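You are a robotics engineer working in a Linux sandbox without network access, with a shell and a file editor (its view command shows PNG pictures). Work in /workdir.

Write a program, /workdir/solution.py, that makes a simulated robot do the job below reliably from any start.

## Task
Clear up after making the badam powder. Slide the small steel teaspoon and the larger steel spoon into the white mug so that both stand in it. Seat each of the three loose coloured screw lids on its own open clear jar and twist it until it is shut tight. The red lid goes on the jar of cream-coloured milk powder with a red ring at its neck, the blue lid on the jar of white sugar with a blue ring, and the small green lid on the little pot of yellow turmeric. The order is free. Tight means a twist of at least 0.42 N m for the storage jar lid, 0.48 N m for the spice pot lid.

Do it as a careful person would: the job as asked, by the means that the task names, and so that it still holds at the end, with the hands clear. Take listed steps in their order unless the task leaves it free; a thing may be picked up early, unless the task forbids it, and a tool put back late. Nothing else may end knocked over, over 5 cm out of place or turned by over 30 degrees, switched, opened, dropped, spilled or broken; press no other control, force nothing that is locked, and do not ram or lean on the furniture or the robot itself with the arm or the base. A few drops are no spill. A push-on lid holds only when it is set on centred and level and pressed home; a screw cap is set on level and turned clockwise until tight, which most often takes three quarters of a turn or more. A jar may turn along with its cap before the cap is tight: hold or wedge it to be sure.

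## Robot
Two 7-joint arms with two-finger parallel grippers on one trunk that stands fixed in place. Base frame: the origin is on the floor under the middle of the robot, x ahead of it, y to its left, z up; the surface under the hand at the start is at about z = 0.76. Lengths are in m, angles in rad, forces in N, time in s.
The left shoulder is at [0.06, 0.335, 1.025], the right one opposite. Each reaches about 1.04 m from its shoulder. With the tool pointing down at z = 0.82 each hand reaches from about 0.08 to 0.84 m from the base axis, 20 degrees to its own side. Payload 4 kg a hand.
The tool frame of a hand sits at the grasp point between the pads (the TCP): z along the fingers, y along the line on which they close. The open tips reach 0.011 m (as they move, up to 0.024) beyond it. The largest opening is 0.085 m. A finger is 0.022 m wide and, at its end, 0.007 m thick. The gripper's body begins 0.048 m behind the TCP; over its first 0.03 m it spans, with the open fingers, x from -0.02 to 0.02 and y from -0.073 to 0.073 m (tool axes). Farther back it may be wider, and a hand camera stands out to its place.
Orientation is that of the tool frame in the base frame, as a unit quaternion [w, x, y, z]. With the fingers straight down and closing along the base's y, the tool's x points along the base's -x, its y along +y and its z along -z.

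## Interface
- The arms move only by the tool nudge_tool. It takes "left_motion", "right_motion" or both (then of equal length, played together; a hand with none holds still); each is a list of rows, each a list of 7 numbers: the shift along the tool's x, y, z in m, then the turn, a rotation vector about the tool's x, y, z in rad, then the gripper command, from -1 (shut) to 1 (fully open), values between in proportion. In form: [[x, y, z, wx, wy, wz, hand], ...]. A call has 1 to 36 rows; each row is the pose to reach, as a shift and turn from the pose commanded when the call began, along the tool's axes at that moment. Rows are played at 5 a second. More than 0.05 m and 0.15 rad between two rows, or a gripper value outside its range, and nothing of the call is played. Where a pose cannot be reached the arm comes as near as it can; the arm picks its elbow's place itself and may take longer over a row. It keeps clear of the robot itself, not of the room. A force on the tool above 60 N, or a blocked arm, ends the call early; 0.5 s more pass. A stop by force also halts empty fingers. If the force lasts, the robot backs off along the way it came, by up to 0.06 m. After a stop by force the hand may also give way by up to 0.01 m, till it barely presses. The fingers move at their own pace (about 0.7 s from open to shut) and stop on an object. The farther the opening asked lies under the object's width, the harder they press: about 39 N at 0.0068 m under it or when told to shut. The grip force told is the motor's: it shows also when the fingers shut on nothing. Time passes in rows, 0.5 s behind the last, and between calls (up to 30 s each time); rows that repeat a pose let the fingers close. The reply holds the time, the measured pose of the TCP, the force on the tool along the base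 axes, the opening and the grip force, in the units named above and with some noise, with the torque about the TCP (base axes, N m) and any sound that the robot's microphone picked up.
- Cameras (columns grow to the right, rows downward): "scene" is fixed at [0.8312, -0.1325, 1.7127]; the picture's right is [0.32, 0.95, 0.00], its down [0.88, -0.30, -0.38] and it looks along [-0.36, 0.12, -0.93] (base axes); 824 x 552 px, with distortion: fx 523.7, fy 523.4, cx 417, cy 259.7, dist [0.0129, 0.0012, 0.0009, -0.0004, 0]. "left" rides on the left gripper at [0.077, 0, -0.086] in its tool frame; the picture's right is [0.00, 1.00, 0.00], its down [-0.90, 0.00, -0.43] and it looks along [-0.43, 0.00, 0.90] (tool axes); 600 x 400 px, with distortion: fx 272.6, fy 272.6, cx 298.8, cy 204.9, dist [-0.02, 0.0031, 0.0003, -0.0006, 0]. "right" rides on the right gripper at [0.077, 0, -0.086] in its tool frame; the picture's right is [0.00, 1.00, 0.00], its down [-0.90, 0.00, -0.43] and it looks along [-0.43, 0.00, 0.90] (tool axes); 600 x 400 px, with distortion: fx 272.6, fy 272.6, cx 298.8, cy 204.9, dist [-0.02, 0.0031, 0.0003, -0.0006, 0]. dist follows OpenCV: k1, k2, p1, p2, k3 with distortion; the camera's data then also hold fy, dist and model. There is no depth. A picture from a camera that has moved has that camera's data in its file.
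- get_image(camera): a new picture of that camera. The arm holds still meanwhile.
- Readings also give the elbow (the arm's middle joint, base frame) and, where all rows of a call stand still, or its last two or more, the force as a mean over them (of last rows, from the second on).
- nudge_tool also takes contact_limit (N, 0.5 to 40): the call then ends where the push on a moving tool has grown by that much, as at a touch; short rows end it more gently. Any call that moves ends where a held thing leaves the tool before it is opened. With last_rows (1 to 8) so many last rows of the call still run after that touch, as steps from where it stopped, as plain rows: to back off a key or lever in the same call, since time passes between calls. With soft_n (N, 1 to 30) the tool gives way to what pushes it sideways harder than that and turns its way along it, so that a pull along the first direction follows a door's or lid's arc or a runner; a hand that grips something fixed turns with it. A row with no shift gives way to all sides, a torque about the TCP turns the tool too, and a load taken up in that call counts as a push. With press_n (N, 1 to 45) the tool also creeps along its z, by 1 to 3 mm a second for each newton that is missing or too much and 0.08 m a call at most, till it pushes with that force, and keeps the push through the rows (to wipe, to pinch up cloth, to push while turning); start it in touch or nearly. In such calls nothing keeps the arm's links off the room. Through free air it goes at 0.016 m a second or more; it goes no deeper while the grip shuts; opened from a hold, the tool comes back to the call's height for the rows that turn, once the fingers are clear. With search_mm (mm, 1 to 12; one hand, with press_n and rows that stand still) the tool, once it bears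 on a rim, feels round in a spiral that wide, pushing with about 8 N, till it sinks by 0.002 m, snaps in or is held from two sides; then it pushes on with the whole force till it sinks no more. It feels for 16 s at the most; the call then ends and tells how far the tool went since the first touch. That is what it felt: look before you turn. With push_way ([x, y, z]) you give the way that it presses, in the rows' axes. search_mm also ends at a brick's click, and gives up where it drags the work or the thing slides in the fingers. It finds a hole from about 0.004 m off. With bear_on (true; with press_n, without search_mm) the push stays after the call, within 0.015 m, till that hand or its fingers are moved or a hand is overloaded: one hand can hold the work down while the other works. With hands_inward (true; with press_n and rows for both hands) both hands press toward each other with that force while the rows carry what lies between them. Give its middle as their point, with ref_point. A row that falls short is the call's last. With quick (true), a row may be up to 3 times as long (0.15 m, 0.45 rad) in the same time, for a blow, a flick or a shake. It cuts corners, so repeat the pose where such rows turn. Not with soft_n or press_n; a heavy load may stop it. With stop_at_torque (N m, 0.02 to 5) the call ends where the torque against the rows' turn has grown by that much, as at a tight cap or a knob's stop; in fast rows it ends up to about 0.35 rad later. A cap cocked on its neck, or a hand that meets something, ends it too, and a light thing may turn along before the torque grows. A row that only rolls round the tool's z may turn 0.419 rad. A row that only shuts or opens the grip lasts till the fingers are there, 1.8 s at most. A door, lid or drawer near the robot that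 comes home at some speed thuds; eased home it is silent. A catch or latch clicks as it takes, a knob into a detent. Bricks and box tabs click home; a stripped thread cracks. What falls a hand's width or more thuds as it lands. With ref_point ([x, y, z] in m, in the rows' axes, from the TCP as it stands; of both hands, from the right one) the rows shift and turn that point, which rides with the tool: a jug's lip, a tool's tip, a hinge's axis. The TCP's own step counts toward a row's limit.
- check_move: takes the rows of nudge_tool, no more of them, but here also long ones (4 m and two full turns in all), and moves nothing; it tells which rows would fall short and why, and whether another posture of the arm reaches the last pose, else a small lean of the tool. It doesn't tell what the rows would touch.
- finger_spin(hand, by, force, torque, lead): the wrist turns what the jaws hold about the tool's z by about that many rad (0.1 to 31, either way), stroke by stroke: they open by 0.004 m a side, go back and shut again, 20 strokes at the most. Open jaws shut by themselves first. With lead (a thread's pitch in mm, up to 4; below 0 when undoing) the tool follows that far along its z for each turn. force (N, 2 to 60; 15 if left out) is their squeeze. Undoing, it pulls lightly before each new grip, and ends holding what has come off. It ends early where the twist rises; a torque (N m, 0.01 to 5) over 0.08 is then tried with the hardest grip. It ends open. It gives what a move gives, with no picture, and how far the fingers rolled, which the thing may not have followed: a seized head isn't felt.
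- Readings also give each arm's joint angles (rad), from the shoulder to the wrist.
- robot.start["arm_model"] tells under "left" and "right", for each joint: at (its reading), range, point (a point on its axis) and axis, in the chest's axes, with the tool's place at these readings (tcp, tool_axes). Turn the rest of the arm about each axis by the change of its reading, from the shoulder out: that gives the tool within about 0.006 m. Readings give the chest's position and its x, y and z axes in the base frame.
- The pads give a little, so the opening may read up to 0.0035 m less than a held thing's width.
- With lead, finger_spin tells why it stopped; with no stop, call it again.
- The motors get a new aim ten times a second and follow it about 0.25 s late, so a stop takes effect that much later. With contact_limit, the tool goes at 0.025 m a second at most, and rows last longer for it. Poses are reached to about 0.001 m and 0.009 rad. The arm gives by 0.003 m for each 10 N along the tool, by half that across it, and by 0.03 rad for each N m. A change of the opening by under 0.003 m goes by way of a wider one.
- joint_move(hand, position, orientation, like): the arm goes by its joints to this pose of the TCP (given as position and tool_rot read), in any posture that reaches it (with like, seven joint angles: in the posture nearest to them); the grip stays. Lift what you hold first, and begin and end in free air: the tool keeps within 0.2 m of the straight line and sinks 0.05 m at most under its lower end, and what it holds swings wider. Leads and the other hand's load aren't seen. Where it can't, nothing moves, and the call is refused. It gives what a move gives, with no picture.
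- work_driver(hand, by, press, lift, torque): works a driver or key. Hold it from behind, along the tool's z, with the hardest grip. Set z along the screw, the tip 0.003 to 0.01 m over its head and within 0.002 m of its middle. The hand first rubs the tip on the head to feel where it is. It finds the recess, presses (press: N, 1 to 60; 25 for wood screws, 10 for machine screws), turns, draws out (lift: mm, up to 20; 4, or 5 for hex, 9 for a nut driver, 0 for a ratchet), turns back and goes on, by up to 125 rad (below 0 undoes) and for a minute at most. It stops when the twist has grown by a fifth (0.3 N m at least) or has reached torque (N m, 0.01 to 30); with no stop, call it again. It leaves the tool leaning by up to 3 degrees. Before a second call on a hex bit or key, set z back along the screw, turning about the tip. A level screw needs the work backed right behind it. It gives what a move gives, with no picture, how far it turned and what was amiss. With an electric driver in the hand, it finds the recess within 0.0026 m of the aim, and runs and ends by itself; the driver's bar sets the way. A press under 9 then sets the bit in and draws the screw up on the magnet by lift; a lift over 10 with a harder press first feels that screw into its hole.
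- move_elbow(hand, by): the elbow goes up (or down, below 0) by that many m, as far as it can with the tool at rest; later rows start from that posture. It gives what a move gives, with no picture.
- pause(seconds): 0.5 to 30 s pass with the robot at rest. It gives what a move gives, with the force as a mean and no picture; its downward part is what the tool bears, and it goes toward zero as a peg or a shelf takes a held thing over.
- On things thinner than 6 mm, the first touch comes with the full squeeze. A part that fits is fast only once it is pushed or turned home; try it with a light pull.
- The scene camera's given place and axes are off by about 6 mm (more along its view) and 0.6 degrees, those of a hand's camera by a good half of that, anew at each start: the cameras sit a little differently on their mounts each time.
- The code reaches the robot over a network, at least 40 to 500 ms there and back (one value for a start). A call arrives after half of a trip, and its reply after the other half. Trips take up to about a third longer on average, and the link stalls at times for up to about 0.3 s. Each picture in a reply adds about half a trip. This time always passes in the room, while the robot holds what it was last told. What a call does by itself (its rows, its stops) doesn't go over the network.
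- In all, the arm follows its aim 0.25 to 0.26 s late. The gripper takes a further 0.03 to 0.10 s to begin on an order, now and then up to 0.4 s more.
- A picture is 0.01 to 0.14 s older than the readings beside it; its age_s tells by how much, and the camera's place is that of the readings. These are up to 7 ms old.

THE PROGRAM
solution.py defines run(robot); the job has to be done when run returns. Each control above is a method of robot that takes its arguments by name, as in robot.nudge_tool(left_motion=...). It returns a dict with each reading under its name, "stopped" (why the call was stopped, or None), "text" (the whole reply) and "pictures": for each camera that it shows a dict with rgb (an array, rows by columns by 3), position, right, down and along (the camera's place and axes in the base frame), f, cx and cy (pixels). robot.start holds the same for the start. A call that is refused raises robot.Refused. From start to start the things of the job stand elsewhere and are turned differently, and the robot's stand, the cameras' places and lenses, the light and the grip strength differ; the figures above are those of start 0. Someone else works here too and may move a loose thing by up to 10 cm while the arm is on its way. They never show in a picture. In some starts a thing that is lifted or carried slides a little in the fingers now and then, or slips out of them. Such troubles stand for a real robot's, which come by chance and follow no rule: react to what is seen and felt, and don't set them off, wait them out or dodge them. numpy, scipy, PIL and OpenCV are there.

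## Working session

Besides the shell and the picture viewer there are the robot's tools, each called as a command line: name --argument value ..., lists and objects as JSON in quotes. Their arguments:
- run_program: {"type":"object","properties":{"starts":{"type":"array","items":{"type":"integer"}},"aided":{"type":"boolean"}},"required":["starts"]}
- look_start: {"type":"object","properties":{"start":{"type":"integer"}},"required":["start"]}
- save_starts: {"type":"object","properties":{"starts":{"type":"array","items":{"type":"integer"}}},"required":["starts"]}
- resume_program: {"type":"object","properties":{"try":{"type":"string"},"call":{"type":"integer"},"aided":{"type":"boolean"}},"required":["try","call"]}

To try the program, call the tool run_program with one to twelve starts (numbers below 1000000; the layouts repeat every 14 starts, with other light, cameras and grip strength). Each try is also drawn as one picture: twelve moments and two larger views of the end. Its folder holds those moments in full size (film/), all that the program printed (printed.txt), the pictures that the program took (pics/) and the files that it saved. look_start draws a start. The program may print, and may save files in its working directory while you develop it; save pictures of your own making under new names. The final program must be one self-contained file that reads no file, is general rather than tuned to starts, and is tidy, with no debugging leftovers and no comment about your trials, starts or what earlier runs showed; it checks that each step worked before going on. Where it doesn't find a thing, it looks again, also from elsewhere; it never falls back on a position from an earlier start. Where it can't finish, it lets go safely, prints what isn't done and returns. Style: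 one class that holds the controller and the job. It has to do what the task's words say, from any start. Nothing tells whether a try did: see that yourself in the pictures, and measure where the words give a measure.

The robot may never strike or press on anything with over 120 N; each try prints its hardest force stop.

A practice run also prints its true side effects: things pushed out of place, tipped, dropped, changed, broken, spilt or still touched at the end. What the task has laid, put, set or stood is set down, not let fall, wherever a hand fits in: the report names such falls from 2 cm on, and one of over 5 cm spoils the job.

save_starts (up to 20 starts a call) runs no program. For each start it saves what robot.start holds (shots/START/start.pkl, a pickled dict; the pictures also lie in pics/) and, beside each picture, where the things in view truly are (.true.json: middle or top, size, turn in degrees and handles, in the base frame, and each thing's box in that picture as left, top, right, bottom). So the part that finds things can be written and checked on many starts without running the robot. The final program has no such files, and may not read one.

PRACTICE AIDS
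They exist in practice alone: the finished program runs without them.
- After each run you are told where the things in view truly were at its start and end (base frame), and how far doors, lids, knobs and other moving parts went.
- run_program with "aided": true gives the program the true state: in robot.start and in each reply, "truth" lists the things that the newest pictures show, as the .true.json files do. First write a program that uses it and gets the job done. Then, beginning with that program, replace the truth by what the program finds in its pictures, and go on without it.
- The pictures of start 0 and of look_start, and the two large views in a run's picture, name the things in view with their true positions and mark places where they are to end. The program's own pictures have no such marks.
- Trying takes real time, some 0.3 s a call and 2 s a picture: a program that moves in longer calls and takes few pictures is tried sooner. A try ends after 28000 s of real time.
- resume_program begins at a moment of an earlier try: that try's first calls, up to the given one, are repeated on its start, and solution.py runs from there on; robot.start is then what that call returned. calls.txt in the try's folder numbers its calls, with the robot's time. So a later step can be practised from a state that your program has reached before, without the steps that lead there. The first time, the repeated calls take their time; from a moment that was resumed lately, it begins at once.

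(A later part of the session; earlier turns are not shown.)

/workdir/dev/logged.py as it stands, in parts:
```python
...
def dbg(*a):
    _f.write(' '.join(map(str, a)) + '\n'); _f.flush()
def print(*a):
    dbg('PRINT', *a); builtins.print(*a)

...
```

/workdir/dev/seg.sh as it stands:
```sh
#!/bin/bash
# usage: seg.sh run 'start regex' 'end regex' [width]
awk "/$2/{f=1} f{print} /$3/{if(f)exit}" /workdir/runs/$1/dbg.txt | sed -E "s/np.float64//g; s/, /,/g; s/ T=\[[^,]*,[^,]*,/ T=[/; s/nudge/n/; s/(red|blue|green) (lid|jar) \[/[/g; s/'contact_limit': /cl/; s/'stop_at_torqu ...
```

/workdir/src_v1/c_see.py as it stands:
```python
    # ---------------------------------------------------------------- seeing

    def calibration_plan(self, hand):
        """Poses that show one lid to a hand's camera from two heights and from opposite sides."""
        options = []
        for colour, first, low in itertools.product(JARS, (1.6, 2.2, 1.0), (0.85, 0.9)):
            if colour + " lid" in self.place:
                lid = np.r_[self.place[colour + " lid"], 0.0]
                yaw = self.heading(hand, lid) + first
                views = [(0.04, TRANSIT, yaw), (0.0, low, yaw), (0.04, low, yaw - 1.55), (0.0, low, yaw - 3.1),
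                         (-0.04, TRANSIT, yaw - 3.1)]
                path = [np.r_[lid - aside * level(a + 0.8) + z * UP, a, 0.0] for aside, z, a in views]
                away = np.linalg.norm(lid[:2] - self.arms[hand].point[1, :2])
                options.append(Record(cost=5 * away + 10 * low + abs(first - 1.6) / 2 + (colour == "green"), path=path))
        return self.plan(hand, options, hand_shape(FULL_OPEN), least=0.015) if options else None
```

```bash
cd /workdir; for s in 135 136 137 138 141 145; do echo "##### $s"; n=$(grep -n "fingers missed" runs/036_start$s/dbg.txt | head -1 | cut -d: -f1); sed -n "$((n-22)),$((n))p" runs/036_start$s/dbg.txt | grep -v "picture\|mug 0.13\|darker" | sed -E "s/np.float64//g; s/, /,/g; s/ T=\[[^]]*\]//; s/\| mug.*//; s/nudge/n/; s/ +/ /g; s/([^0-9])0\./\1./g" | cut -c1-190 | head -15; done
```

```text
##### 135
 spot spoon .13 err [-2. .] a1 scores [.63 .59]
=== spoon teaspoon
[159] 314.5 joint l p=[.5211 .0407 1.0099] y=1.83 pi=-.00 F=[.1,.0,-.1] o=.0852 g=.2 dq=.05 | teaspoon [.534,-.008,.767] y-75.0 t0 
[160] 315.6 n l p=[.5217 .0398 .9507] y=1.84 pi=.00 F=[.1,-.4,-.6] o=.0852 g=.1 | teaspoon [.534,-.008,.767] y-75.0 t0 
 spot teaspoon .13 err [ . -2.] a0 scores [.66 .65]
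[162] 317.8 n l p=[.5224 .0405 .8921] y=1.84 pi=.00 F=[-.7,.4,.2] o=.0852 g=.0 | teaspoon [.534,-.008,.767] y-75.0 t0 
 spot teaspoon .13 err [ . -2.] a0 scores [.68 .64]
 plan {'cost': (.0),'along': (.02),'lean': (.0),'askew': (.0),'gap': (.041)} left
[164] 319.8 n l p=[.5224 .0404 .8925] y=1.84 pi=.00 F=[-.3,-.6,-.5] o=.0319 g=.1 | teaspoon [.534,-.008,.767] y-75.0 t0 
[165] 321.6 n l p=[.5221 .0379 .8032] y=1.84 pi=.00 F=[-.4,.0,.1] o=.0319 g=.1 | teaspoon [.532,-.059,.767] y-77.0 t18 
[166] 323.4 n l p=[.521 .0386 .7834] y=1.84 pi=.00 F=[-.5,.8,.5] o=.0319 g=.0 {'contact_limit': 2} | teaspoon [.532,-.059,.767] y-77.0 t18 
[167] 324.7 n l p=[.5215 .038 .7843] y=1.84 pi=.00 F=[.0,.8,1.1] o=.0172 g=.1 | teaspoon [.532,-.059,.767] y-77.0 t18 
[168] 325.6 n l p=[.5215 .038 .7843] y=1.84 pi=-.00 F=[-.1,-.6,3.1] o=.012 g=.2 | teaspoon [.532,-.059,.767] y-77.0 t18 
[169] 326.4 n l p=[.521 .0378 .7842] y=1.84 pi=-.00 F=[-.8,.2,2.7] o=.0085 g=.1 | teaspoon [.532,-.059,.767] y-77.0 t18 
[170] 327.9 n l p=[.5218 .0378 .7842] y=1.84 pi=.00 F=[-.5,.7,1.2] o=.0049 g=.1 | teaspoon [.532,-.059,.767] y-77.0 t18 
##### 136
 spot spoon .13 err [-1.5 -.5] a2 scores [.61 .55]
=== spoon teaspoon
[151] 309.6 joint l p=[.4657 .0558 1.0101] y=2.88 pi=-.00 F=[.2,-.3,.4] o=.0851 g=.0 dq=.02 | teaspoon [.516,.042,.767] y-16.0 t0 
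[152] 310.8 n l p=[.4661 .056 .9513] y=2.88 pi=.00 F=[-.8,1.5,.3] o=.0851 g=.0 | teaspoon [.516,.042,.767] y-16.0 t0 
 spot teaspoon .13 err [. 1.] a0 scores [.51 .49]
[154] 313.0 n l p=[.4651 .0561 .8925] y=2.88 pi=.00 F=[.1,.5,-.8] o=.0851 g=.1 | teaspoon [.516,.042,.767] y-16.0 t0 
 spot teaspoon .13 err [ . -.] a2 scores [.51 .44]
 plan {'cost': (.18),'along': (.02),'lean': (.0),'askew': (.0),'gap': (.041)} left
[156] 315.1 n l p=[.4652 .056 .8928] y=2.88 pi=.00 F=[.7,-.6,.1] o=.0316 g=.1 | teaspoon [.516,.042,.767] y-16.0 t0 
[157] 316.9 n l p=[.4666 .0534 .8024] y=2.89 pi=.00 F=[-.1,-.2,.8] o=.0316 g=.1 | teaspoon [.452,-.032,.767] y-21.0 t13 
[158] 318.7 n l p=[.4663 .0541 .7833] y=2.89 pi=.00 F=[.1,-.1,1.0] o=.0316 g=.1 {'contact_limit': 2} | teaspoon [.452,-.032,.767] y-21.0 t13 
[159] 319.7 n l p=[.4663 .0536 .7844] y=2.90 pi=.00 F=[.0,-.6,2.3] o=.0166 g=.7 | teaspoon [.452,-.032,.767] y-21.0 t13 
[160] 321.2 n l p=[.4666 .0547 .7843] y=2.90 pi=.00 F=[-.6,1.3,3.0] o=.0122 g=.2 | teaspoon [.452,-.032,.767] y-21.0 t13 
[161] 322.8 n l p=[.4664 .0546 .7843] y=2.90 pi=.00 F=[.8,.8,3.7] o=.0075 g=.1 | teaspoon [.452,-.032,.767] y-21.0 t13 
[162] 323.9 n l p=[.4671 .055 .7842] y=2.90 pi=.00 F=[1.3,1.1,2.5] o=.0037 g=.2 | teaspoon [.452,-.032,.767] y-21.0 t13 
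##### 137
 spot spoon .13 err [. .] a1 scores [.61 .6 ]
=== spoon teaspoon
[159] 359.1 joint r p=[ .3681 -.0122 1.0104] y=-2.74 pi=-.00 F=[.6,-1.2,.0] o=.0853 g=.1 dq=.04 | teaspoon [.414,.007,.767] y23.0 t0 
[160] 360.6 n r p=[ .3683 -.0121 .9499] y=-2.74 pi=-.00 F=[.4,.6,-.2] o=.0853 g=.2 | teaspoon [.414,.007,.767] y23.0 t0 
 spot teaspoon .13 err [ 2. -.] a-0 scores [.57 .5 ]
[162] 363.4 n r p=[ .3671 -.0121 .8923] y=-2.74 pi=.00 F=[-.1,-.2,.4] o=.0853 g=.1 | teaspoon [.414,.007,.767] y23.0 t0 
 spot teaspoon .13 err [3. 1.] a-0 scores [.6 .56]
 plan {'cost': (.1),'along': (.02),'lean': (.0),'askew': (.0),'gap': (.041)} right
[164] 366.0 n r p=[ .3672 -.0121 .8924] y=-2.74 pi=.00 F=[.4,-.3,-.1] o=.0318 g=.1 | teaspoon [.414,.007,.767] y23.0 t0 
[165] 368.0 n r p=[ .3705 -.0109 .8014] y=-2.74 pi=.00 F=[-.3,.5,.1] o=.0318 g=.1 | teaspoon [.466,-.038,.767] y11.0 t13 
[166] 369.9 n r p=[ .3707 -.0106 .7835] y=-2.74 pi=.00 F=[-.6,.0,1.3] o=.0318 g=.2 {'contact_limit': 2} | teaspoon [.466,-.038,.767] y11.0 t13 
[167] 371.4 n r p=[ .3705 -.0106 .7841] y=-2.74 pi=.00 F=[-.6,.3,1.5] o=.017 g=.7 | teaspoon [.466,-.038,.767] y11.0 t13 
[168] 372.6 n r p=[ .3704 -.0106 .7842] y=-2.74 pi=.00 F=[-.3,-.6,-.4] o=.012 g=.2 | teaspoon [.466,-.038,.767] y11.0 t13 
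[169] 373.7 n r p=[ .3704 -.01 .7842] y=-2.74 pi=-.00 F=[.2,.9,2.2] o=.0075 g=.3 | teaspoon [.466,-.038,.767] y11.0 t13 
[170] 375.1 n r p=[ .3704 -.0107 .7842] y=-2.74 pi=.00 F=[-.1,-.5,1.4] o=.0041 g=.0 | teaspoon [.466,-.038,.767] y11.0 t13 
##### 138
 spot spoon .13 err [-1.5 -1.5] a2 scores [.7 .66]
=== spoon teaspoon
[161] 337.7 joint r p=[.5527 .0068 1.0098] y=-1.55 pi=-.00 F=[.5,.7,-.4] o=.0851 g=.1 dq=.03 | teaspoon [.552,.059,.767] y89.0 t0 
[162] 339.0 n r p=[.5527 .0057 .9516] y=-1.56 pi=.00 F=[-.5,-.7,-.3] o=.0851 g=.1 | teaspoon [.552,.059,.767] y89.0 t0 
 spot teaspoon .13 err [-. -.] a0 scores [.68 .63]
[164] 341.4 n r p=[.5534 .0082 .8924] y=-1.56 pi=.00 F=[.1,-.6,-.5] o=.0851 g=.0 | teaspoon [.552,.059,.767] y89.0 t0 
 spot teaspoon .13 err [-. 2.] a0 scores [.7 .64]
 plan {'cost': (.0),'along': (.02),'lean': (.0),'askew': (.0),'gap': (.041)} right
[166] 343.5 n r p=[.5533 .0086 .8929] y=-1.56 pi=.00 F=[.2,-.2,-.2] o=.0326 g=.2 | teaspoon [.552,.059,.767] y89.0 t0 
[167] 345.3 n r p=[.5512 .0124 .8021] y=-1.59 pi=.00 F=[-1.6,.5,.1] o=.0326 g=.0 | teaspoon [.587,-.005,.767] y84.0 t3 
[168] 347.1 n r p=[.5515 .0121 .7834] y=-1.59 pi=.00 F=[.9,.6,1.6] o=.0326 g=.1 {'contact_limit': 2} | teaspoon [.587,-.004,.767] y84.0 t0 
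[169] 348.5 n r p=[.5522 .0125 .784 ] y=-1.59 pi=.00 F=[-.7,1.9,1.8] o=.0176 g=.3 | teaspoon [.587,-.004,.767] y84.0 t0 
[170] 350.1 n r p=[.5521 .0113 .7841] y=-1.59 pi=-.00 F=[.6,1.1,3.0] o=.0121 g=.0 | teaspoon [.587,-.004,.767] y84.0 t0 
[171] 350.9 n r p=[.5516 .0113 .7841] y=-1.59 pi=-.00 F=[-.4,.8,3.6] o=.0085 g=.1 | teaspoon [.587,-.004,.767] y84.0 t0 
[172] 352.5 n r p=[.5518 .011 .784 ] y=-1.59 pi=.00 F=[-.2,-1.3,3.9] o=.0036 g=.1 | teaspoon [.587,-.004,.767] y84.0 t0 
##### 141
[167] 396.0 joint l p=[.314 .4406 1.0598] y=-.00 pi=.25 F=[-.2,.8,.1] o=.0852 g=.1 dq=.05 | blue lid [.725,.253,.879] y54.0 t0 | blue jar [.725,.253,.821] y-83.0 t0
=== spoon teaspoon
[169] 402.2 joint l p=[ .4781 -.1073 1.0103] y=-1.57 pi=.00 F=[.3,-.4,1.3] o=.0852 g=.0 dq=.05 | teaspoon [.476,-.055,.767] y88.0 t0 
[170] 403.8 n l p=[ .4789 -.1065 .9529] y=-1.57 pi=.00 F=[.0,.5,.1] o=.0852 g=.0 | teaspoon [.476,-.055,.767] y88.0 t0 
 spot teaspoon .13 err [. 1.] a0 scores [.7 .61]
[172] 406.9 n l p=[ .4781 -.1045 .8927] y=-1.57 pi=.00 F=[.1,.5,.8] o=.0852 g=.0 | teaspoon [.476,-.055,.767] y88.0 t0 
 spot teaspoon .13 err [-1. 2.] a-1 scores [.69 .62]
 plan {'cost': (.0),'along': (.02),'lean': (.0),'askew': (.0),'gap': (.041)} left
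[174] 409.8 n l p=[ .4782 -.1046 .8929] y=-1.57 pi=.00 F=[-.4,.2,-.2] o=.0316 g=.0 | teaspoon [.476,-.055,.767] y88.0 t0 
[175] 411.9 n l p=[ .4722 -.1024 .8026] y=-1.62 pi=-.00 F=[-.3,.0,-1.4] o=.0316 g=.1 | teaspoon [.533,-.034,.767] y87.0 t18 
[176] 414.1 n l p=[ .4726 -.1025 .7835] y=-1.62 pi=-.00 F=[-.3,-.2,.4] o=.0316 g=.0 {'contact_limit': 2} | teaspoon [.533,-.034,.767] y87.0 t18 
[177] 415.6 n l p=[ .473 -.103 .7842] y=-1.62 pi=-.00 F=[-.5,.0,1.9] o=.0169 g=.1 | teaspoon [.533,-.034,.767] y87.0 t18 
[178] 417.5 n l p=[ .4733 -.1021 .7843] y=-1.62 pi=-.00 F=[-.5,.1,2.5] o=.0116 g=.0 | teaspoon [.533,-.034,.767] y87.0 t18 
[179] 418.8 n l p=[ .4734 -.1019 .7843] y=-1.62 pi=-.00 F=[-.1,-.2,3.3] o=.0069 g=.8 | teaspoon [.533,-.034,.767] y87.0 t18 
[180] 420.4 n l p=[ .4724 -.1018 .7842] y=-1.62 pi=-.00 F=[-1.6,-.5,2.4] o=.0036 g=.1 | teaspoon [.533,-.034,.767] y87.0 t18 
##### 145
--- aside spoon
[185] 345.6 joint l p=[.5095 .1812 1.0094] y=-.09 pi=-.00 F=[-.3,.0,.3] o=.02 g=.1 dq=.02 | spoon [.514,.182,.769] y176.0 t0 
[186] 346.8 n l p=[.5097 .1849 .9506] y=-.09 pi=-.00 F=[-.3,-.1,-.4] o=.0851 g=.0 | spoon [.514,.182,.769] y176.0 t0 
 spot spoon .13 err [-1. 1.] a1 scores [.62 .58]
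[188] 349.1 n l p=[.511 .1825 .8921] y=-.09 pi=-.00 F=[1.0,.4,-.2] o=.0851 g=.0 | spoon [.514,.182,.769] y176.0 t0 
 spot spoon .13 err [-1.5 1.5] a1 scores [.65 .61]
 plan {'cost': (.0),'along': (.1),'lean': (.0),'askew': (.0),'gap': (.023)} left
[190] 351.2 n l p=[.5111 .1824 .8924] y=-.09 pi=-.00 F=[.2,-.5,.3] o=.0346 g=.0 | spoon [.514,.182,.769] y176.0 t0 
[191] 353.1 n l p=[.508 .1843 .805 ] y=-.06 pi=.00 F=[.6,-.8,.4] o=.0351 g=.0 | spoon [.493,.258,.769] y173.0 t9 
[192] 354.2 n l p=[.5071 .1839 .8021] y=-.05 pi=-.00 F=[.3,.1,-.5] o=.0351 g=.1 | spoon [.493,.257,.769] y173.0 t14 
[193] 356.0 n l p=[.5073 .1837 .7831] y=-.05 pi=-.00 F=[.0,.0,.8] o=.0351 g=.5 {'contact_limit': 2} | spoon [.493,.257,.769] y173.0 t14 
[194] 357.2 n l p=[.5085 .1834 .784 ] y=-.05 pi=.00 F=[.6,1.0,2.0] o=.0193 g=.3 | spoon [.493,.257,.769] y173.0 t14 
[195] 358.8 n l p=[.5082 .1832 .7841] y=-.05 pi=.00 F=[-.5,1.2,4.9] o=.0143 g=.9 | spoon [.493,.257,.769] y173.0 t14 
[196] 359.6 n l p=[.5083 .1831 .7841] y=-.05 pi=.00 F=[-1.0,-.3,5.3] o=.0096 g=1.5 | spoon [.493,.257,.769] y173.0 t14 
[197] 360.6 n l p=[.508 .1834 .7841] y=-.05 pi=.00 F=[.1,1.1,4.6] o=.006 g=1.1 | spoon [.493,.257,.769] y173.0 t14 
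```

```bash
cd /workdir; cat > dev/slidestat.py <<'EOF'
import re,glob,sys
import numpy as np
rows=[]
for d in sorted(glob.glob('/workdir/runs/0[23]*_start*')):
    if not any(d.split('/')[-1].startswith(a) for a in sys.argv[1:]): continue
    try: L=open(d+'/dbg.txt').read().split('\n')
    except: continue
    for i,l in enumerate(L):
        m=re.search(r"p=\[([^\]]*)\] y=(\S+) pi=(\S+) F=(\[[^\]]*\]).* o=(\S+) .*contact_limit': 2} \| (\w*spoon) (\[[^\]]*\]) y\S+ t(\S+) in\[([^\]]*)\]",l)
        if m and float(m.group(3))>0.9:
            z=eval(m.group(7))[2]; after=[eval(re.search(r"spoon (\[[^\]]*\])",x).group(1))[2] for x in L[i+1:i+4] if re.search(r"spoon (\[[^\]]*\])",x)]
            print(d.split('/')[-1],m.group(6),'tcpz',m.group(1).split()[2],'pi',m.group(3),'F',m.group(4),'o',m.group(5),'z',z,after,'in',m.group(9),'STOP' if l.endswith('stop') else 'free')
EOF
python3 dev/slidestat.py 022 023 025 026 027 036 > /tmp/ss.txt; wc -l /tmp/ss.txt; grep -c STOP /tmp/ss.txt; grep free /tmp/ss.txt | head -40; echo; grep STOP /tmp/ss.txt | tail -24
```

```text
146 /tmp/ss.txt
144
026_start126 teaspoon tcpz 0.9813 pi 1.27 F [-0.2, -1.0, -0.7] o 0.0 z 0.828 [0.828, 0.828] in -150.  -16.   35. free
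036_start141 teaspoon tcpz 0.9042 pi 1.15 F [0.2, 0.0, -1.1] o 0.0 z 0.831 [0.831, 0.831, 0.831] in -70.  -4.  24. free

027_start133 teaspoon tcpz 0.8954 pi 1.27 F [-0.4, -0.3, 1.0] o 0.0088 z 0.836 [0.833, 0.833, 0.833] in -56.  -0.  19. STOP
027_start140 spoon tcpz 0.9065 pi 1.27 F [-0.8, 0.4, -0.1] o 0.0115 z 0.856 [0.843, 0.843, 0.843] in -49.   1.  14. STOP
027_start140 teaspoon tcpz 0.8837 pi 1.28 F [-0.4, 0.3, 0.3] o 0.0037 z 0.832 [0.825, 0.825, 0.825] in -49.   1.  15. STOP
036_start134 teaspoon tcpz 0.8823 pi 1.15 F [-1.2, 0.3, 1.6] o 0.0089 z 0.831 [0.826, 0.826, 0.826] in -50.   1.  13. STOP
036_start134 spoon tcpz 0.932 pi 1.27 F [1.1, 0.7, -1.4] o 0.0119 z 0.882 [0.845, 0.845, 0.845] in -48.   0.  14. STOP
036_start135 spoon tcpz 0.902 pi 1.16 F [-0.1, 0.5, 0.2] o 0.0111 z 0.855 [0.843, 0.843, 0.843] in -43.   1.  20. STOP
036_start135 teaspoon tcpz 0.8784 pi 1.15 F [-0.4, 0.9, 0.0] o 0.0024 z 0.829 [0.826, 0.826, 0.826] in -47.   2.  16. STOP
036_start136 spoon tcpz 0.9041 pi 1.27 F [0.0, 0.2, 0.2] o 0.011 z 0.859 [0.843, 0.843, 0.843] in -41.   0.  21. STOP
036_start136 teaspoon tcpz 0.8797 pi 1.28 F [1.0, -1.2, -1.1] o 0.0023 z 0.83 [0.829, 0.829, 0.829] in -48.  -3.  14. STOP
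036_start137 spoon tcpz 0.9004 pi 1.15 F [1.3, -0.8, 0.3] o 0.0114 z 0.853 [0.843, 0.843, 0.843] in -47.  -0.  12. STOP
036_start137 teaspoon tcpz 0.8803 pi 1.27 F [-0.3, 0.0, 0.1] o 0.0037 z 0.831 [0.827, 0.827, 0.827] in -48.   0.  13. STOP
036_start138 spoon tcpz 0.906 pi 1.27 F [0.6, -0.1, 0.5] o 0.0114 z 0.856 [0.844, 0.844, 0.844] in -48.   0.  15. STOP
036_start138 teaspoon tcpz 0.8843 pi 1.27 F [0.7, 0.5, 0.3] o 0.0092 z 0.833 [0.826, 0.826, 0.826] in -49.  -0.  16. STOP
036_start139 teaspoon tcpz 0.8825 pi 1.27 F [0.3, -0.9, 0.6] o 0.0085 z 0.833 [0.829, 0.829, 0.829] in -47.   1.  17. STOP
036_start139 spoon tcpz 0.9083 pi 1.27 F [0.3, 1.0, 0.7] o 0.0115 z 0.858 [0.845, 0.845, 0.845] in -47.  -1.  18. STOP
036_start141 spoon tcpz 0.9047 pi 1.27 F [1.2, 0.2, -0.2] o 0.0119 z 0.856 [0.844, 0.844, 0.844] in -46.   0.  15. STOP
036_start142 spoon tcpz 0.9068 pi 1.28 F [1.0, -0.5, -0.1] o 0.0116 z 0.856 [0.844, 0.844, 0.844] in -49.  -0.  15. STOP
036_start142 teaspoon tcpz 0.8807 pi 1.27 F [0.1, 0.5, 0.3] o 0.0092 z 0.832 [0.827, 0.827, 0.827] in -48.   1.   9. STOP
036_start143 teaspoon tcpz 0.8846 pi 1.27 F [-0.1, 0.6, -0.1] o 0.0088 z 0.833 [0.83, 0.83, 0.83] in -49.  -0.  16. STOP
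036_start143 spoon tcpz 0.9059 pi 1.27 F [0.3, -0.4, -0.8] o 0.0111 z 0.856 [0.844, 0.844, 0.844] in -48.   0.  15. STOP
036_start144 teaspoon tcpz 0.8834 pi 1.27 F [-0.3, 0.1, -0.8] o 0.0096 z 0.833 [0.83, 0.83, 0.83] in -48.   0.  16. STOP
036_start144 spoon tcpz 0.906 pi 1.27 F [0.8, -0.9, -0.6] o 0.0116 z 0.856 [0.844, 0.844, 0.844] in -48.  -0.  14. STOP
036_start145 spoon tcpz 0.8963 pi 1.28 F [0.6, -1.8, 1.7] o 0.0028 z 0.856 [0.852, 0.852, 0.852] in -37.  -3.  16. STOP
036_start154 spoon tcpz 0.9045 pi 1.27 F [0.4, -0.1, 1.1] o 0.011 z 0.857 [0.843, 0.843, 0.843] in -45.   0.  16. STOP
```

```bash
cd /workdir; cat > dev/jarturn.py <<'EOF'
import re,glob,sys
import numpy as np
out=[]
for d in sorted(glob.glob('/workdir/runs/0*_start*')):
    if not any(d.split('/')[-1].startswith(a) for a in sys.argv[1:]): continue
    try: T=open(d+'/dbg.txt').read()
    except: continue
    for c in ('red','blue','green'):
        ms=re.findall(c+r" jar (\[[^\]]*\]) y(\S+) t",T)
        if ms:
            a=(float(ms[-1][1])-float(ms[0][1])+180)%360-180; mv=np.linalg.norm(np.array(eval(ms[-1][0]))-eval(ms[0][0]))
            out.append((abs(a),a,round(mv,3),c,d.split('/')[-1]))
out.sort(reverse=True); print(len(out)); [print(o[1:]) for o in out[:14]]
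print('moved',sorted(((o[2],o[3],o[4]) for o in out),reverse=True)[:6])
EOF
python3 dev/jarturn.py 022 023 025 026 027 036
```

```text
216
(-63.0, np.float64(0.433), 'blue', '023_start104')
(-26.0, np.float64(0.005), 'red', '036_start134')
(-23.0, np.float64(0.005), 'blue', '022_start14')
(-16.0, np.float64(0.006), 'green', '022_start8')
(-15.0, np.float64(0.009), 'green', '027_start120')
(-13.0, np.float64(0.001), 'blue', '026_start123')
(12.0, np.float64(0.01), 'red', '036_start144')
(-12.0, np.float64(0.017), 'red', '036_start145')
(-11.0, np.float64(0.008), 'green', '025_start104')
(-11.0, np.float64(0.007), 'green', '025_start113')
(-11.0, np.float64(0.006), 'green', '026_start113')
(-10.0, np.float64(0.007), 'red', '022_start2')
(-10.0, np.float64(0.006), 'green', '022_start1')
(9.0, np.float64(0.011), 'red', '036_start143')
moved [(np.float64(0.433), 'blue', '023_start104'), (np.float64(0.057), 'green', '023_start110'), (np.float64(0.046), 'green', '023_start104'), (np.float64(0.017), 'red', '036_start145'), (np.float64(0.015), 'red', '023_start102'), (np.float64(0.012), 'green', '036_start139')]
```

```bash
cd /workdir; python3 - <<'EOF'
import re
import numpy as np
R=[]
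for l in open('/tmp/ss.txt'):
    m=re.search(r"^(\S+) (\S+) tcpz (\S+).* z (\S+) \[([^\]]*)\]",l)
    a=[float(x) for x in m.group(5).split(',')]
    R.append((round(float(m.group(4))-a[-1],3),l.strip()))
R.sort(reverse=True)
for r in R[:14]: print(r)
EOF
dev/seg.sh 036_start134 '=== spoon spoon' '=== DONE spoon' 230 | tail -16; dev/seg.sh 036_start141 '=== spoon teaspoon' 'XXX' 230 | grep -n "pi=1\.[12]" | head
```

```text
(0.059, '025_start115 spoon tcpz 0.8985 pi 1.27 F [0.7, -0.8, 0.6] o 0.0116 z 0.852 [0.792, 0.793, 0.793] in -46.   0.   8. STOP')
(0.058, '025_start118 spoon tcpz 0.9092 pi 1.27 F [1.1, 0.0, 0.3] o 0.0115 z 0.858 [0.8, 0.8, 0.8] in -47.  -0.  20. STOP')
(0.037, '036_start134 spoon tcpz 0.932 pi 1.27 F [1.1, 0.7, -1.4] o 0.0119 z 0.882 [0.845, 0.845, 0.845] in -48.   0.  14. STOP')
(0.037, '022_start12 spoon tcpz 0.9317 pi 1.27 F [0.0, 0.1, -0.4] o 0.012 z 0.881 [0.844, 0.844, 0.844] in -48.   1.  16. STOP')
(0.036, '025_start118 teaspoon tcpz 0.8821 pi 1.27 F [-0.6, -0.1, 0.2] o 0.0084 z 0.832 [0.796, 0.796, 0.796] in -47.   1.  18. STOP')
(0.036, '025_start115 teaspoon tcpz 0.8855 pi 1.27 F [-1.1, -0.6, -0.1] o 0.0095 z 0.833 [0.797, 0.797, 0.797] in -50.   0.  17. STOP')
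(0.027, '023_start104 spoon tcpz 0.9194 pi 1.26 F [0.4, -0.2, -0.9] o 0.0108 z 0.87 [0.843, 0.843, 0.843] in -47.   0.  16. STOP')
(0.025, '023_start106 spoon tcpz 0.9268 pi 1.27 F [1.2, 0.7, 0.6] o 0.0116 z 0.878 [0.853, 0.853, 0.853] in -46.  -1.  15. STOP')
(0.024, '026_start126 spoon tcpz 0.9219 pi 1.27 F [0.0, -0.3, 0.2] o 0.0116 z 0.871 [0.847, 0.847, 0.847] in -48.  -0.  17. STOP')
(0.022, '022_start6 spoon tcpz 0.938 pi 1.27 F [-0.2, 0.0, -0.6] o 0.0029 z 0.878 [0.856, 0.856, 0.856] in -55.   3.  24. STOP')
(0.017, '026_start120 spoon tcpz 0.9093 pi 1.28 F [0.5, -0.2, 0.7] o 0.0112 z 0.86 [0.843, 0.843, 0.843] in -44.   0.  23. STOP')
(0.017, '025_start117 spoon tcpz 0.9124 pi 1.27 F [0.6, 0.2, 0.4] o 0.0029 z 0.86 [0.843, 0.843, 0.843] in -50.   4.  17. STOP')
(0.016, '036_start136 spoon tcpz 0.9041 pi 1.27 F [0.0, 0.2, 0.2] o 0.011 z 0.859 [0.843, 0.843, 0.843] in -41.   0.  21. STOP')
(0.015, '023_start102 spoon tcpz 0.9033 pi 1.26 F [0.0, 0.6, 0.9] o 0.0107 z 0.86 [0.845, 0.845, 0.845] in -39.  -0.  22. STOP')
[198] 389.4 n r p=[.3514 .0846 .796 ] y=2.29 pi=.00 F=[1.1,.0,.2] T=[.01] o=.0119 g=36.8 | spoon [.384,.049,.781] y-48 t4 in[-48. 1. 15.] | mug [.838,.169,.767] y151 t0
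[199] 391.7 n r p=[.4177 .0856 1.0103] y=2.29 pi=.00 F=[-.7,.2,-1.0] T=[.04] o=.0119 g=36.4 | spoon [.45,.05,.995] y-48 t4 in[-48. 1. 15.] | mug [.838,.169,.767] y151 t0
[200] 396.7 joint r p=[.7037 .0816 1.044 ] y=.58 pi=.80 F=[.4,.8,-.4] T=[.0] o=.0119 g=36.8 dq=.01 | spoon [.685,.068,.999] y-145 t46 in[-48. 1. 15.] | mug [.838,.169,.767] y151 t0
[201] picture right
 spot mug .13 err [-.9 -.5] scores [.86 .85]
[202] 399.7 n r p=[.862 .1898 1.0214] y=.57 pi=1.27 F=[1.0,.0,.2] T=[.02] o=.0119 g=36.9 | spoon [.863,.189,.971] y-143 t73 in[-48. 1. 15.] | mug [.838,.169,.767] y151 t0
[203] 404.4 n r p=[.8496 .1857 .932 ] y=.57 pi=1.27 F=[1.1,.7,-1.4] T=[-.01] o=.0119 g=37.2 {cl2} | spoon [.849,.185,.882] y-145 t72 in[-48. . 14.] | mug [.838,.169,.767] y151 t0 stop
[204] 405.7 n r p=[.8495 .186 .9334] y=.57 pi=1.27 F=[-.4,.4,.6] T=[.01] o=.0325 g=.1 | spoon [.862,.186,.845] y-163 t57 | mug [.838,.169,.767] y151 t0
[205] 407.0 n r p=[.8495 .1859 .9333] y=.57 pi=1.27 F=[.4,-.2,-.6] T=[.02] o=.0325 g=.0 | spoon [.862,.186,.845] y-163 t57 | mug [.838,.169,.767] y151 t0
[206] 408.3 n r p=[.8178 .1639 .9473] y=.57 pi=1.27 F=[-.1,.2,.6] T=[.0] o=.0325 g=.1 | spoon [.862,.186,.845] y-163 t57 | mug [.838,.169,.767] y151 t0
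[207] 409.4 n r p=[.8176 .1654 .9925] y=.57 pi=1.27 F=[.5,-.1,-.1] T=[-.02] o=.0325 g=.2 | spoon [.862,.186,.845] y-163 t57 | mug [.838,.169,.767] y151 t0
[208] 414.9 joint r p=[ .3099 -.4526 1.0601] y=-.00 pi=.25 F=[-.2,.2,.2] T=[.01] o=.0325 g=.1 dq=.01 | spoon [.862,.186,.845] y-163 t57 | mug [.838,.169,.767] y151 t0
[209] picture scene
 spot mug .13 err [-.1 -1.3] scores [.97 .97]
 darker .5769607843137254
=== DONE spoon
65:[206] 479.7 n l p=[.8911 .1721 1.0223] y=.05 pi=1.28 F=[.9,-.1,-.3] T=[-.01] o=.0119 g=30.8 | spoon [.893,.172,.974] y-177 t73 in[-46. -. 16.] | mug [.859,.166,.767] y19 t0
66:[207] 485.6 n l p=[.8764 .1754 .9047] y=.05 pi=1.27 F=[1.2,.2,-.2] T=[-.02] o=.0119 g=30.8 {cl2} | spoon [.877,.175,.856] y-177 t72 in[-46. . 15.] | mug [.859,.166,.767] y19 t0 stop
67:[208] 487.3 n l p=[.8765 .1755 .9052] y=.05 pi=1.27 F=[.1,-.8,.4] T=[.01] o=.0321 g=.0 | spoon [.886,.172,.844] y179 t56 | mug [.859,.166,.767] y19 t0
68:[209] 488.9 n l p=[.8765 .1756 .9051] y=.05 pi=1.27 F=[.6,-.1,.1] T=[-.01] o=.0321 g=.1 | spoon [.886,.172,.844] y179 t56 | mug [.859,.166,.767] y19 t0
69:[210] 490.4 n l p=[.8374 .1737 .9183] y=.05 pi=1.27 F=[.4,.0,-.3] T=[.0] o=.0324 g=.0 | spoon [.886,.172,.844] y179 t56 | mug [.859,.166,.767] y19 t0
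70:[211] 491.7 n l p=[.8371 .1727 .9916] y=.05 pi=1.27 F=[.5,-.4,-.2] T=[-.02] o=.0324 g=.0 | spoon [.886,.172,.844] y179 t56 | mug [.859,.166,.767] y19 t0
190:[286] 659.4 n l p=[.8971 .1626 .9963] y=.06 pi=1.15 F=[-.2,1.6,-.2] T=[-.01] o=.0095 g=19.5 | teaspoon [.893,.163,.944] y-174 t68 in[-49. -1. 17.] | mug [.859,.166,.767] y19 t0
191:[287] 664.2 n l p=[.8868 .1566 .9042] y=.06 pi=1.15 F=[.2,.0,-1.1] T=[.05] o=.0 g=25.1 {cl2} | teaspoon [.88,.16,.831] y-179 t68 in[-70. -4. 24.] | mug [.859,.166,.767] y19 t0 STOP stopped in row 4 (left hand): the held thing left
192:[288] 665.4 n l p=[.8867 .1566 .9034] y=.06 pi=1.15 F=[-.4,.1,.1] T=[.03] o=.0202 g=.1 | teaspoon [.88,.16,.831] y-179 t68 | mug [.859,.166,.767] y19 t0
193:[289] 667.2 n l p=[.8324 .1541 .9284] y=.06 pi=1.15 F=[.1,.5,-.5] T=[.02] o=.0202 g=.0 | teaspoon [.88,.16,.831] y-179 t68 | mug [.859,.166,.767] y19 t0
```

```bash
cd /workdir; cp -r src src_bak5; cat dev/ed.py; cat dev/offline.py; cat dev/build.sh; nproc; cat dev/resume.py
```

```text
def sub(f, a, b):
    f = '/workdir/src/' + f; s = open(f).read(); assert s.count(a) == 1, (f, a, s.count(a)); open(f, 'w').write(s.replace(a, b))
def swap(f, start, end, new):
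    f = '/workdir/src/' + f; s = open(f).read(); a = s.index(start); b = s.index(end, a) if end else len(s)
    open(f, 'w').write(s[:a] + new + s[b:])
import sys,json,pickle,time,numpy as np
np.set_printoptions(precision=3,suppress=True,linewidth=170)
src=''.join(open('/workdir/src/'+f).read() for f in ['a_head.py','a_vision.py','b_motion.py','c_see.py','d_job.py'])
exec(compile(src,'sol','exec'))
def truth_places(things):
    P={}; J=sorted({tuple(t['centre'][:2]) for t in things if t['name']=='storage jar'},key=lambda p:p[1]); L=sorted({tuple(t['centre'][:2]) for t in things if t['name']=='storage jar lid'},key=lambda p:p[1])
    P['red jar'],P['blue jar']=np.array(J[0]),np.array(J[-1]); P['red lid'],P['blue lid']=np.array(L[0]),np.array(L[-1])
    for t in things:
        if t['name']=='spice pot': P['green jar']=np.array(t['centre'][:2])
        if t['name']=='spice pot lid': P['green lid']=np.array(t['centre'][:2])
        if t['name']=='mug' and 'top' in t: P['mug']=np.array(t['top'][:2])
        if t['name'] in SPOONS: P[t['name']]=np.r_[t['centre'][:2],np.radians(t['yaw'])]
    return P
class R:
    class Refused(Exception): pass
def make(s):
    r=R(); r.start=pickle.load(open(f'/workdir/shots/{s}/start.pkl','rb')); c=ClearUp(r); c.state=dict(c.state)
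    c.place=truth_places(sum([json.load(open(f'/workdir/shots/{s}/pics/000_{k}.true.json'))['things'] for k in['scene','left','right']],[]))
    c.bare={n:p for n,p in c.place.items() if n.endswith('lid')}
    for h in OTHER: c.state[h+'_joint angles']=c.park_posture(h)
    return c
def trial(c,verbose=True):
    bad=[]
    for job in ["red","blue","teaspoon","spoon","green"]:
        t=time.time()
        if job in JARS:
            p=c.plan_lid(job+' lid')
            if p:
                hy=wrap(p.hold.path[-1][3]-c.heading(p.hold.hand,p.hold.path[-1]))
                if verbose: print(f'  {job:8} {p.hand:5} cost {p.cost:.2f} gap {p.gap:.3f} pitch {p.pitch} sweep {p.sweep} sw {p.swivel} minj4 {p.q[:,3].min():.2f} | hold cost {p.hold.cost:.2f} gap {p.hold.gap:.3f} swing {hy:.2f} pitch {p.hold.path[-1][4]:.2f} {p.hold.path[0][4]:.2f} sw {p.hold.swivel} maxj4 {p.hold.q[:,3].max():.2f} j6 {p.hold.q[:,5].min():.2f} t {time.time()-t:.1f}')
                del c.place[job+' lid']; c.done.add(job); c.capped.add(job)
        else:
            p=c.plan_spoon(job)
            if not p:
                p=c.plan_any_hold(job)
                if p:
                    if verbose: print(f'  {job:8} {p.hand:5} ASIDE cost {p.cost:.2f} gap {p.gap:.3f} along {p.along:.3f} lean {p.lean} askew {p.askew:.2f} t {time.time()-t:.1f}')
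                    del c.place[job]; c.done.add(job)
            else:
                s=c.plan_standing(job,p)
                if verbose: print(f'  {job:8} {p.hand:5} cost {p.cost:.2f} gap {p.gap:.3f} along {p.along} lean {p.lean} askew {p.askew} j7 {p.q[-1,6]:.2f} | stand cost {s.cost:.2f} gap {s.gap:.3f} swing {s.path[0][3]-c.heading(p.hand,c.place["mug"]):.2f} pitch {s.path[0][4]:.2f} t {time.time()-t:.1f}')
                del c.place[job]; c.done.add(job)
        if not p:
            bad.append(job)
            if verbose: print('  ',job,'NO PLAN',round(time.time()-t,1))
    return bad
if __name__=='__main__':
    for s in map(int,sys.argv[1:]):
        c=make(s); print(s,c.joints('left')); trial(c)
#!/bin/bash
cd /workdir; cat src/a_head.py src/a_vision.py <(printf "\n\n") src/b_motion.py src/c_see.py src/d_job.py "$@" > solution.py; python3 -m py_compile solution.py && echo built $(wc -l < solution.py)
2


class Resumed(Logged):
    """Logged controller that can start in the middle of a try; places come from the truth."""
    def __init__(self, robot, start):
        if 'arm_model' not in robot.start:
            robot.start['arm_model'] = pickle.load(open(f'/workdir/shots/{start}/start.pkl', 'rb'))['arm_model']
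        super().__init__(robot)
    def sync(self):
        self.look('scene')
        for n, t in self.true.items():
            self.place[n] = np.r_[t['centre'][:2], np.radians(t['yaw'])] if n in SPOONS else np.array(t['centre'][:2])
    def both(self, tag=''):
        s = self.state
        dbg('      ', tag, *[f"{h[0]}: p={np.array(s[h+'_position'])} F={s[h+'_wrist_force']} T={s[h+'_wrist_torque']}" for h in OTHER])
```

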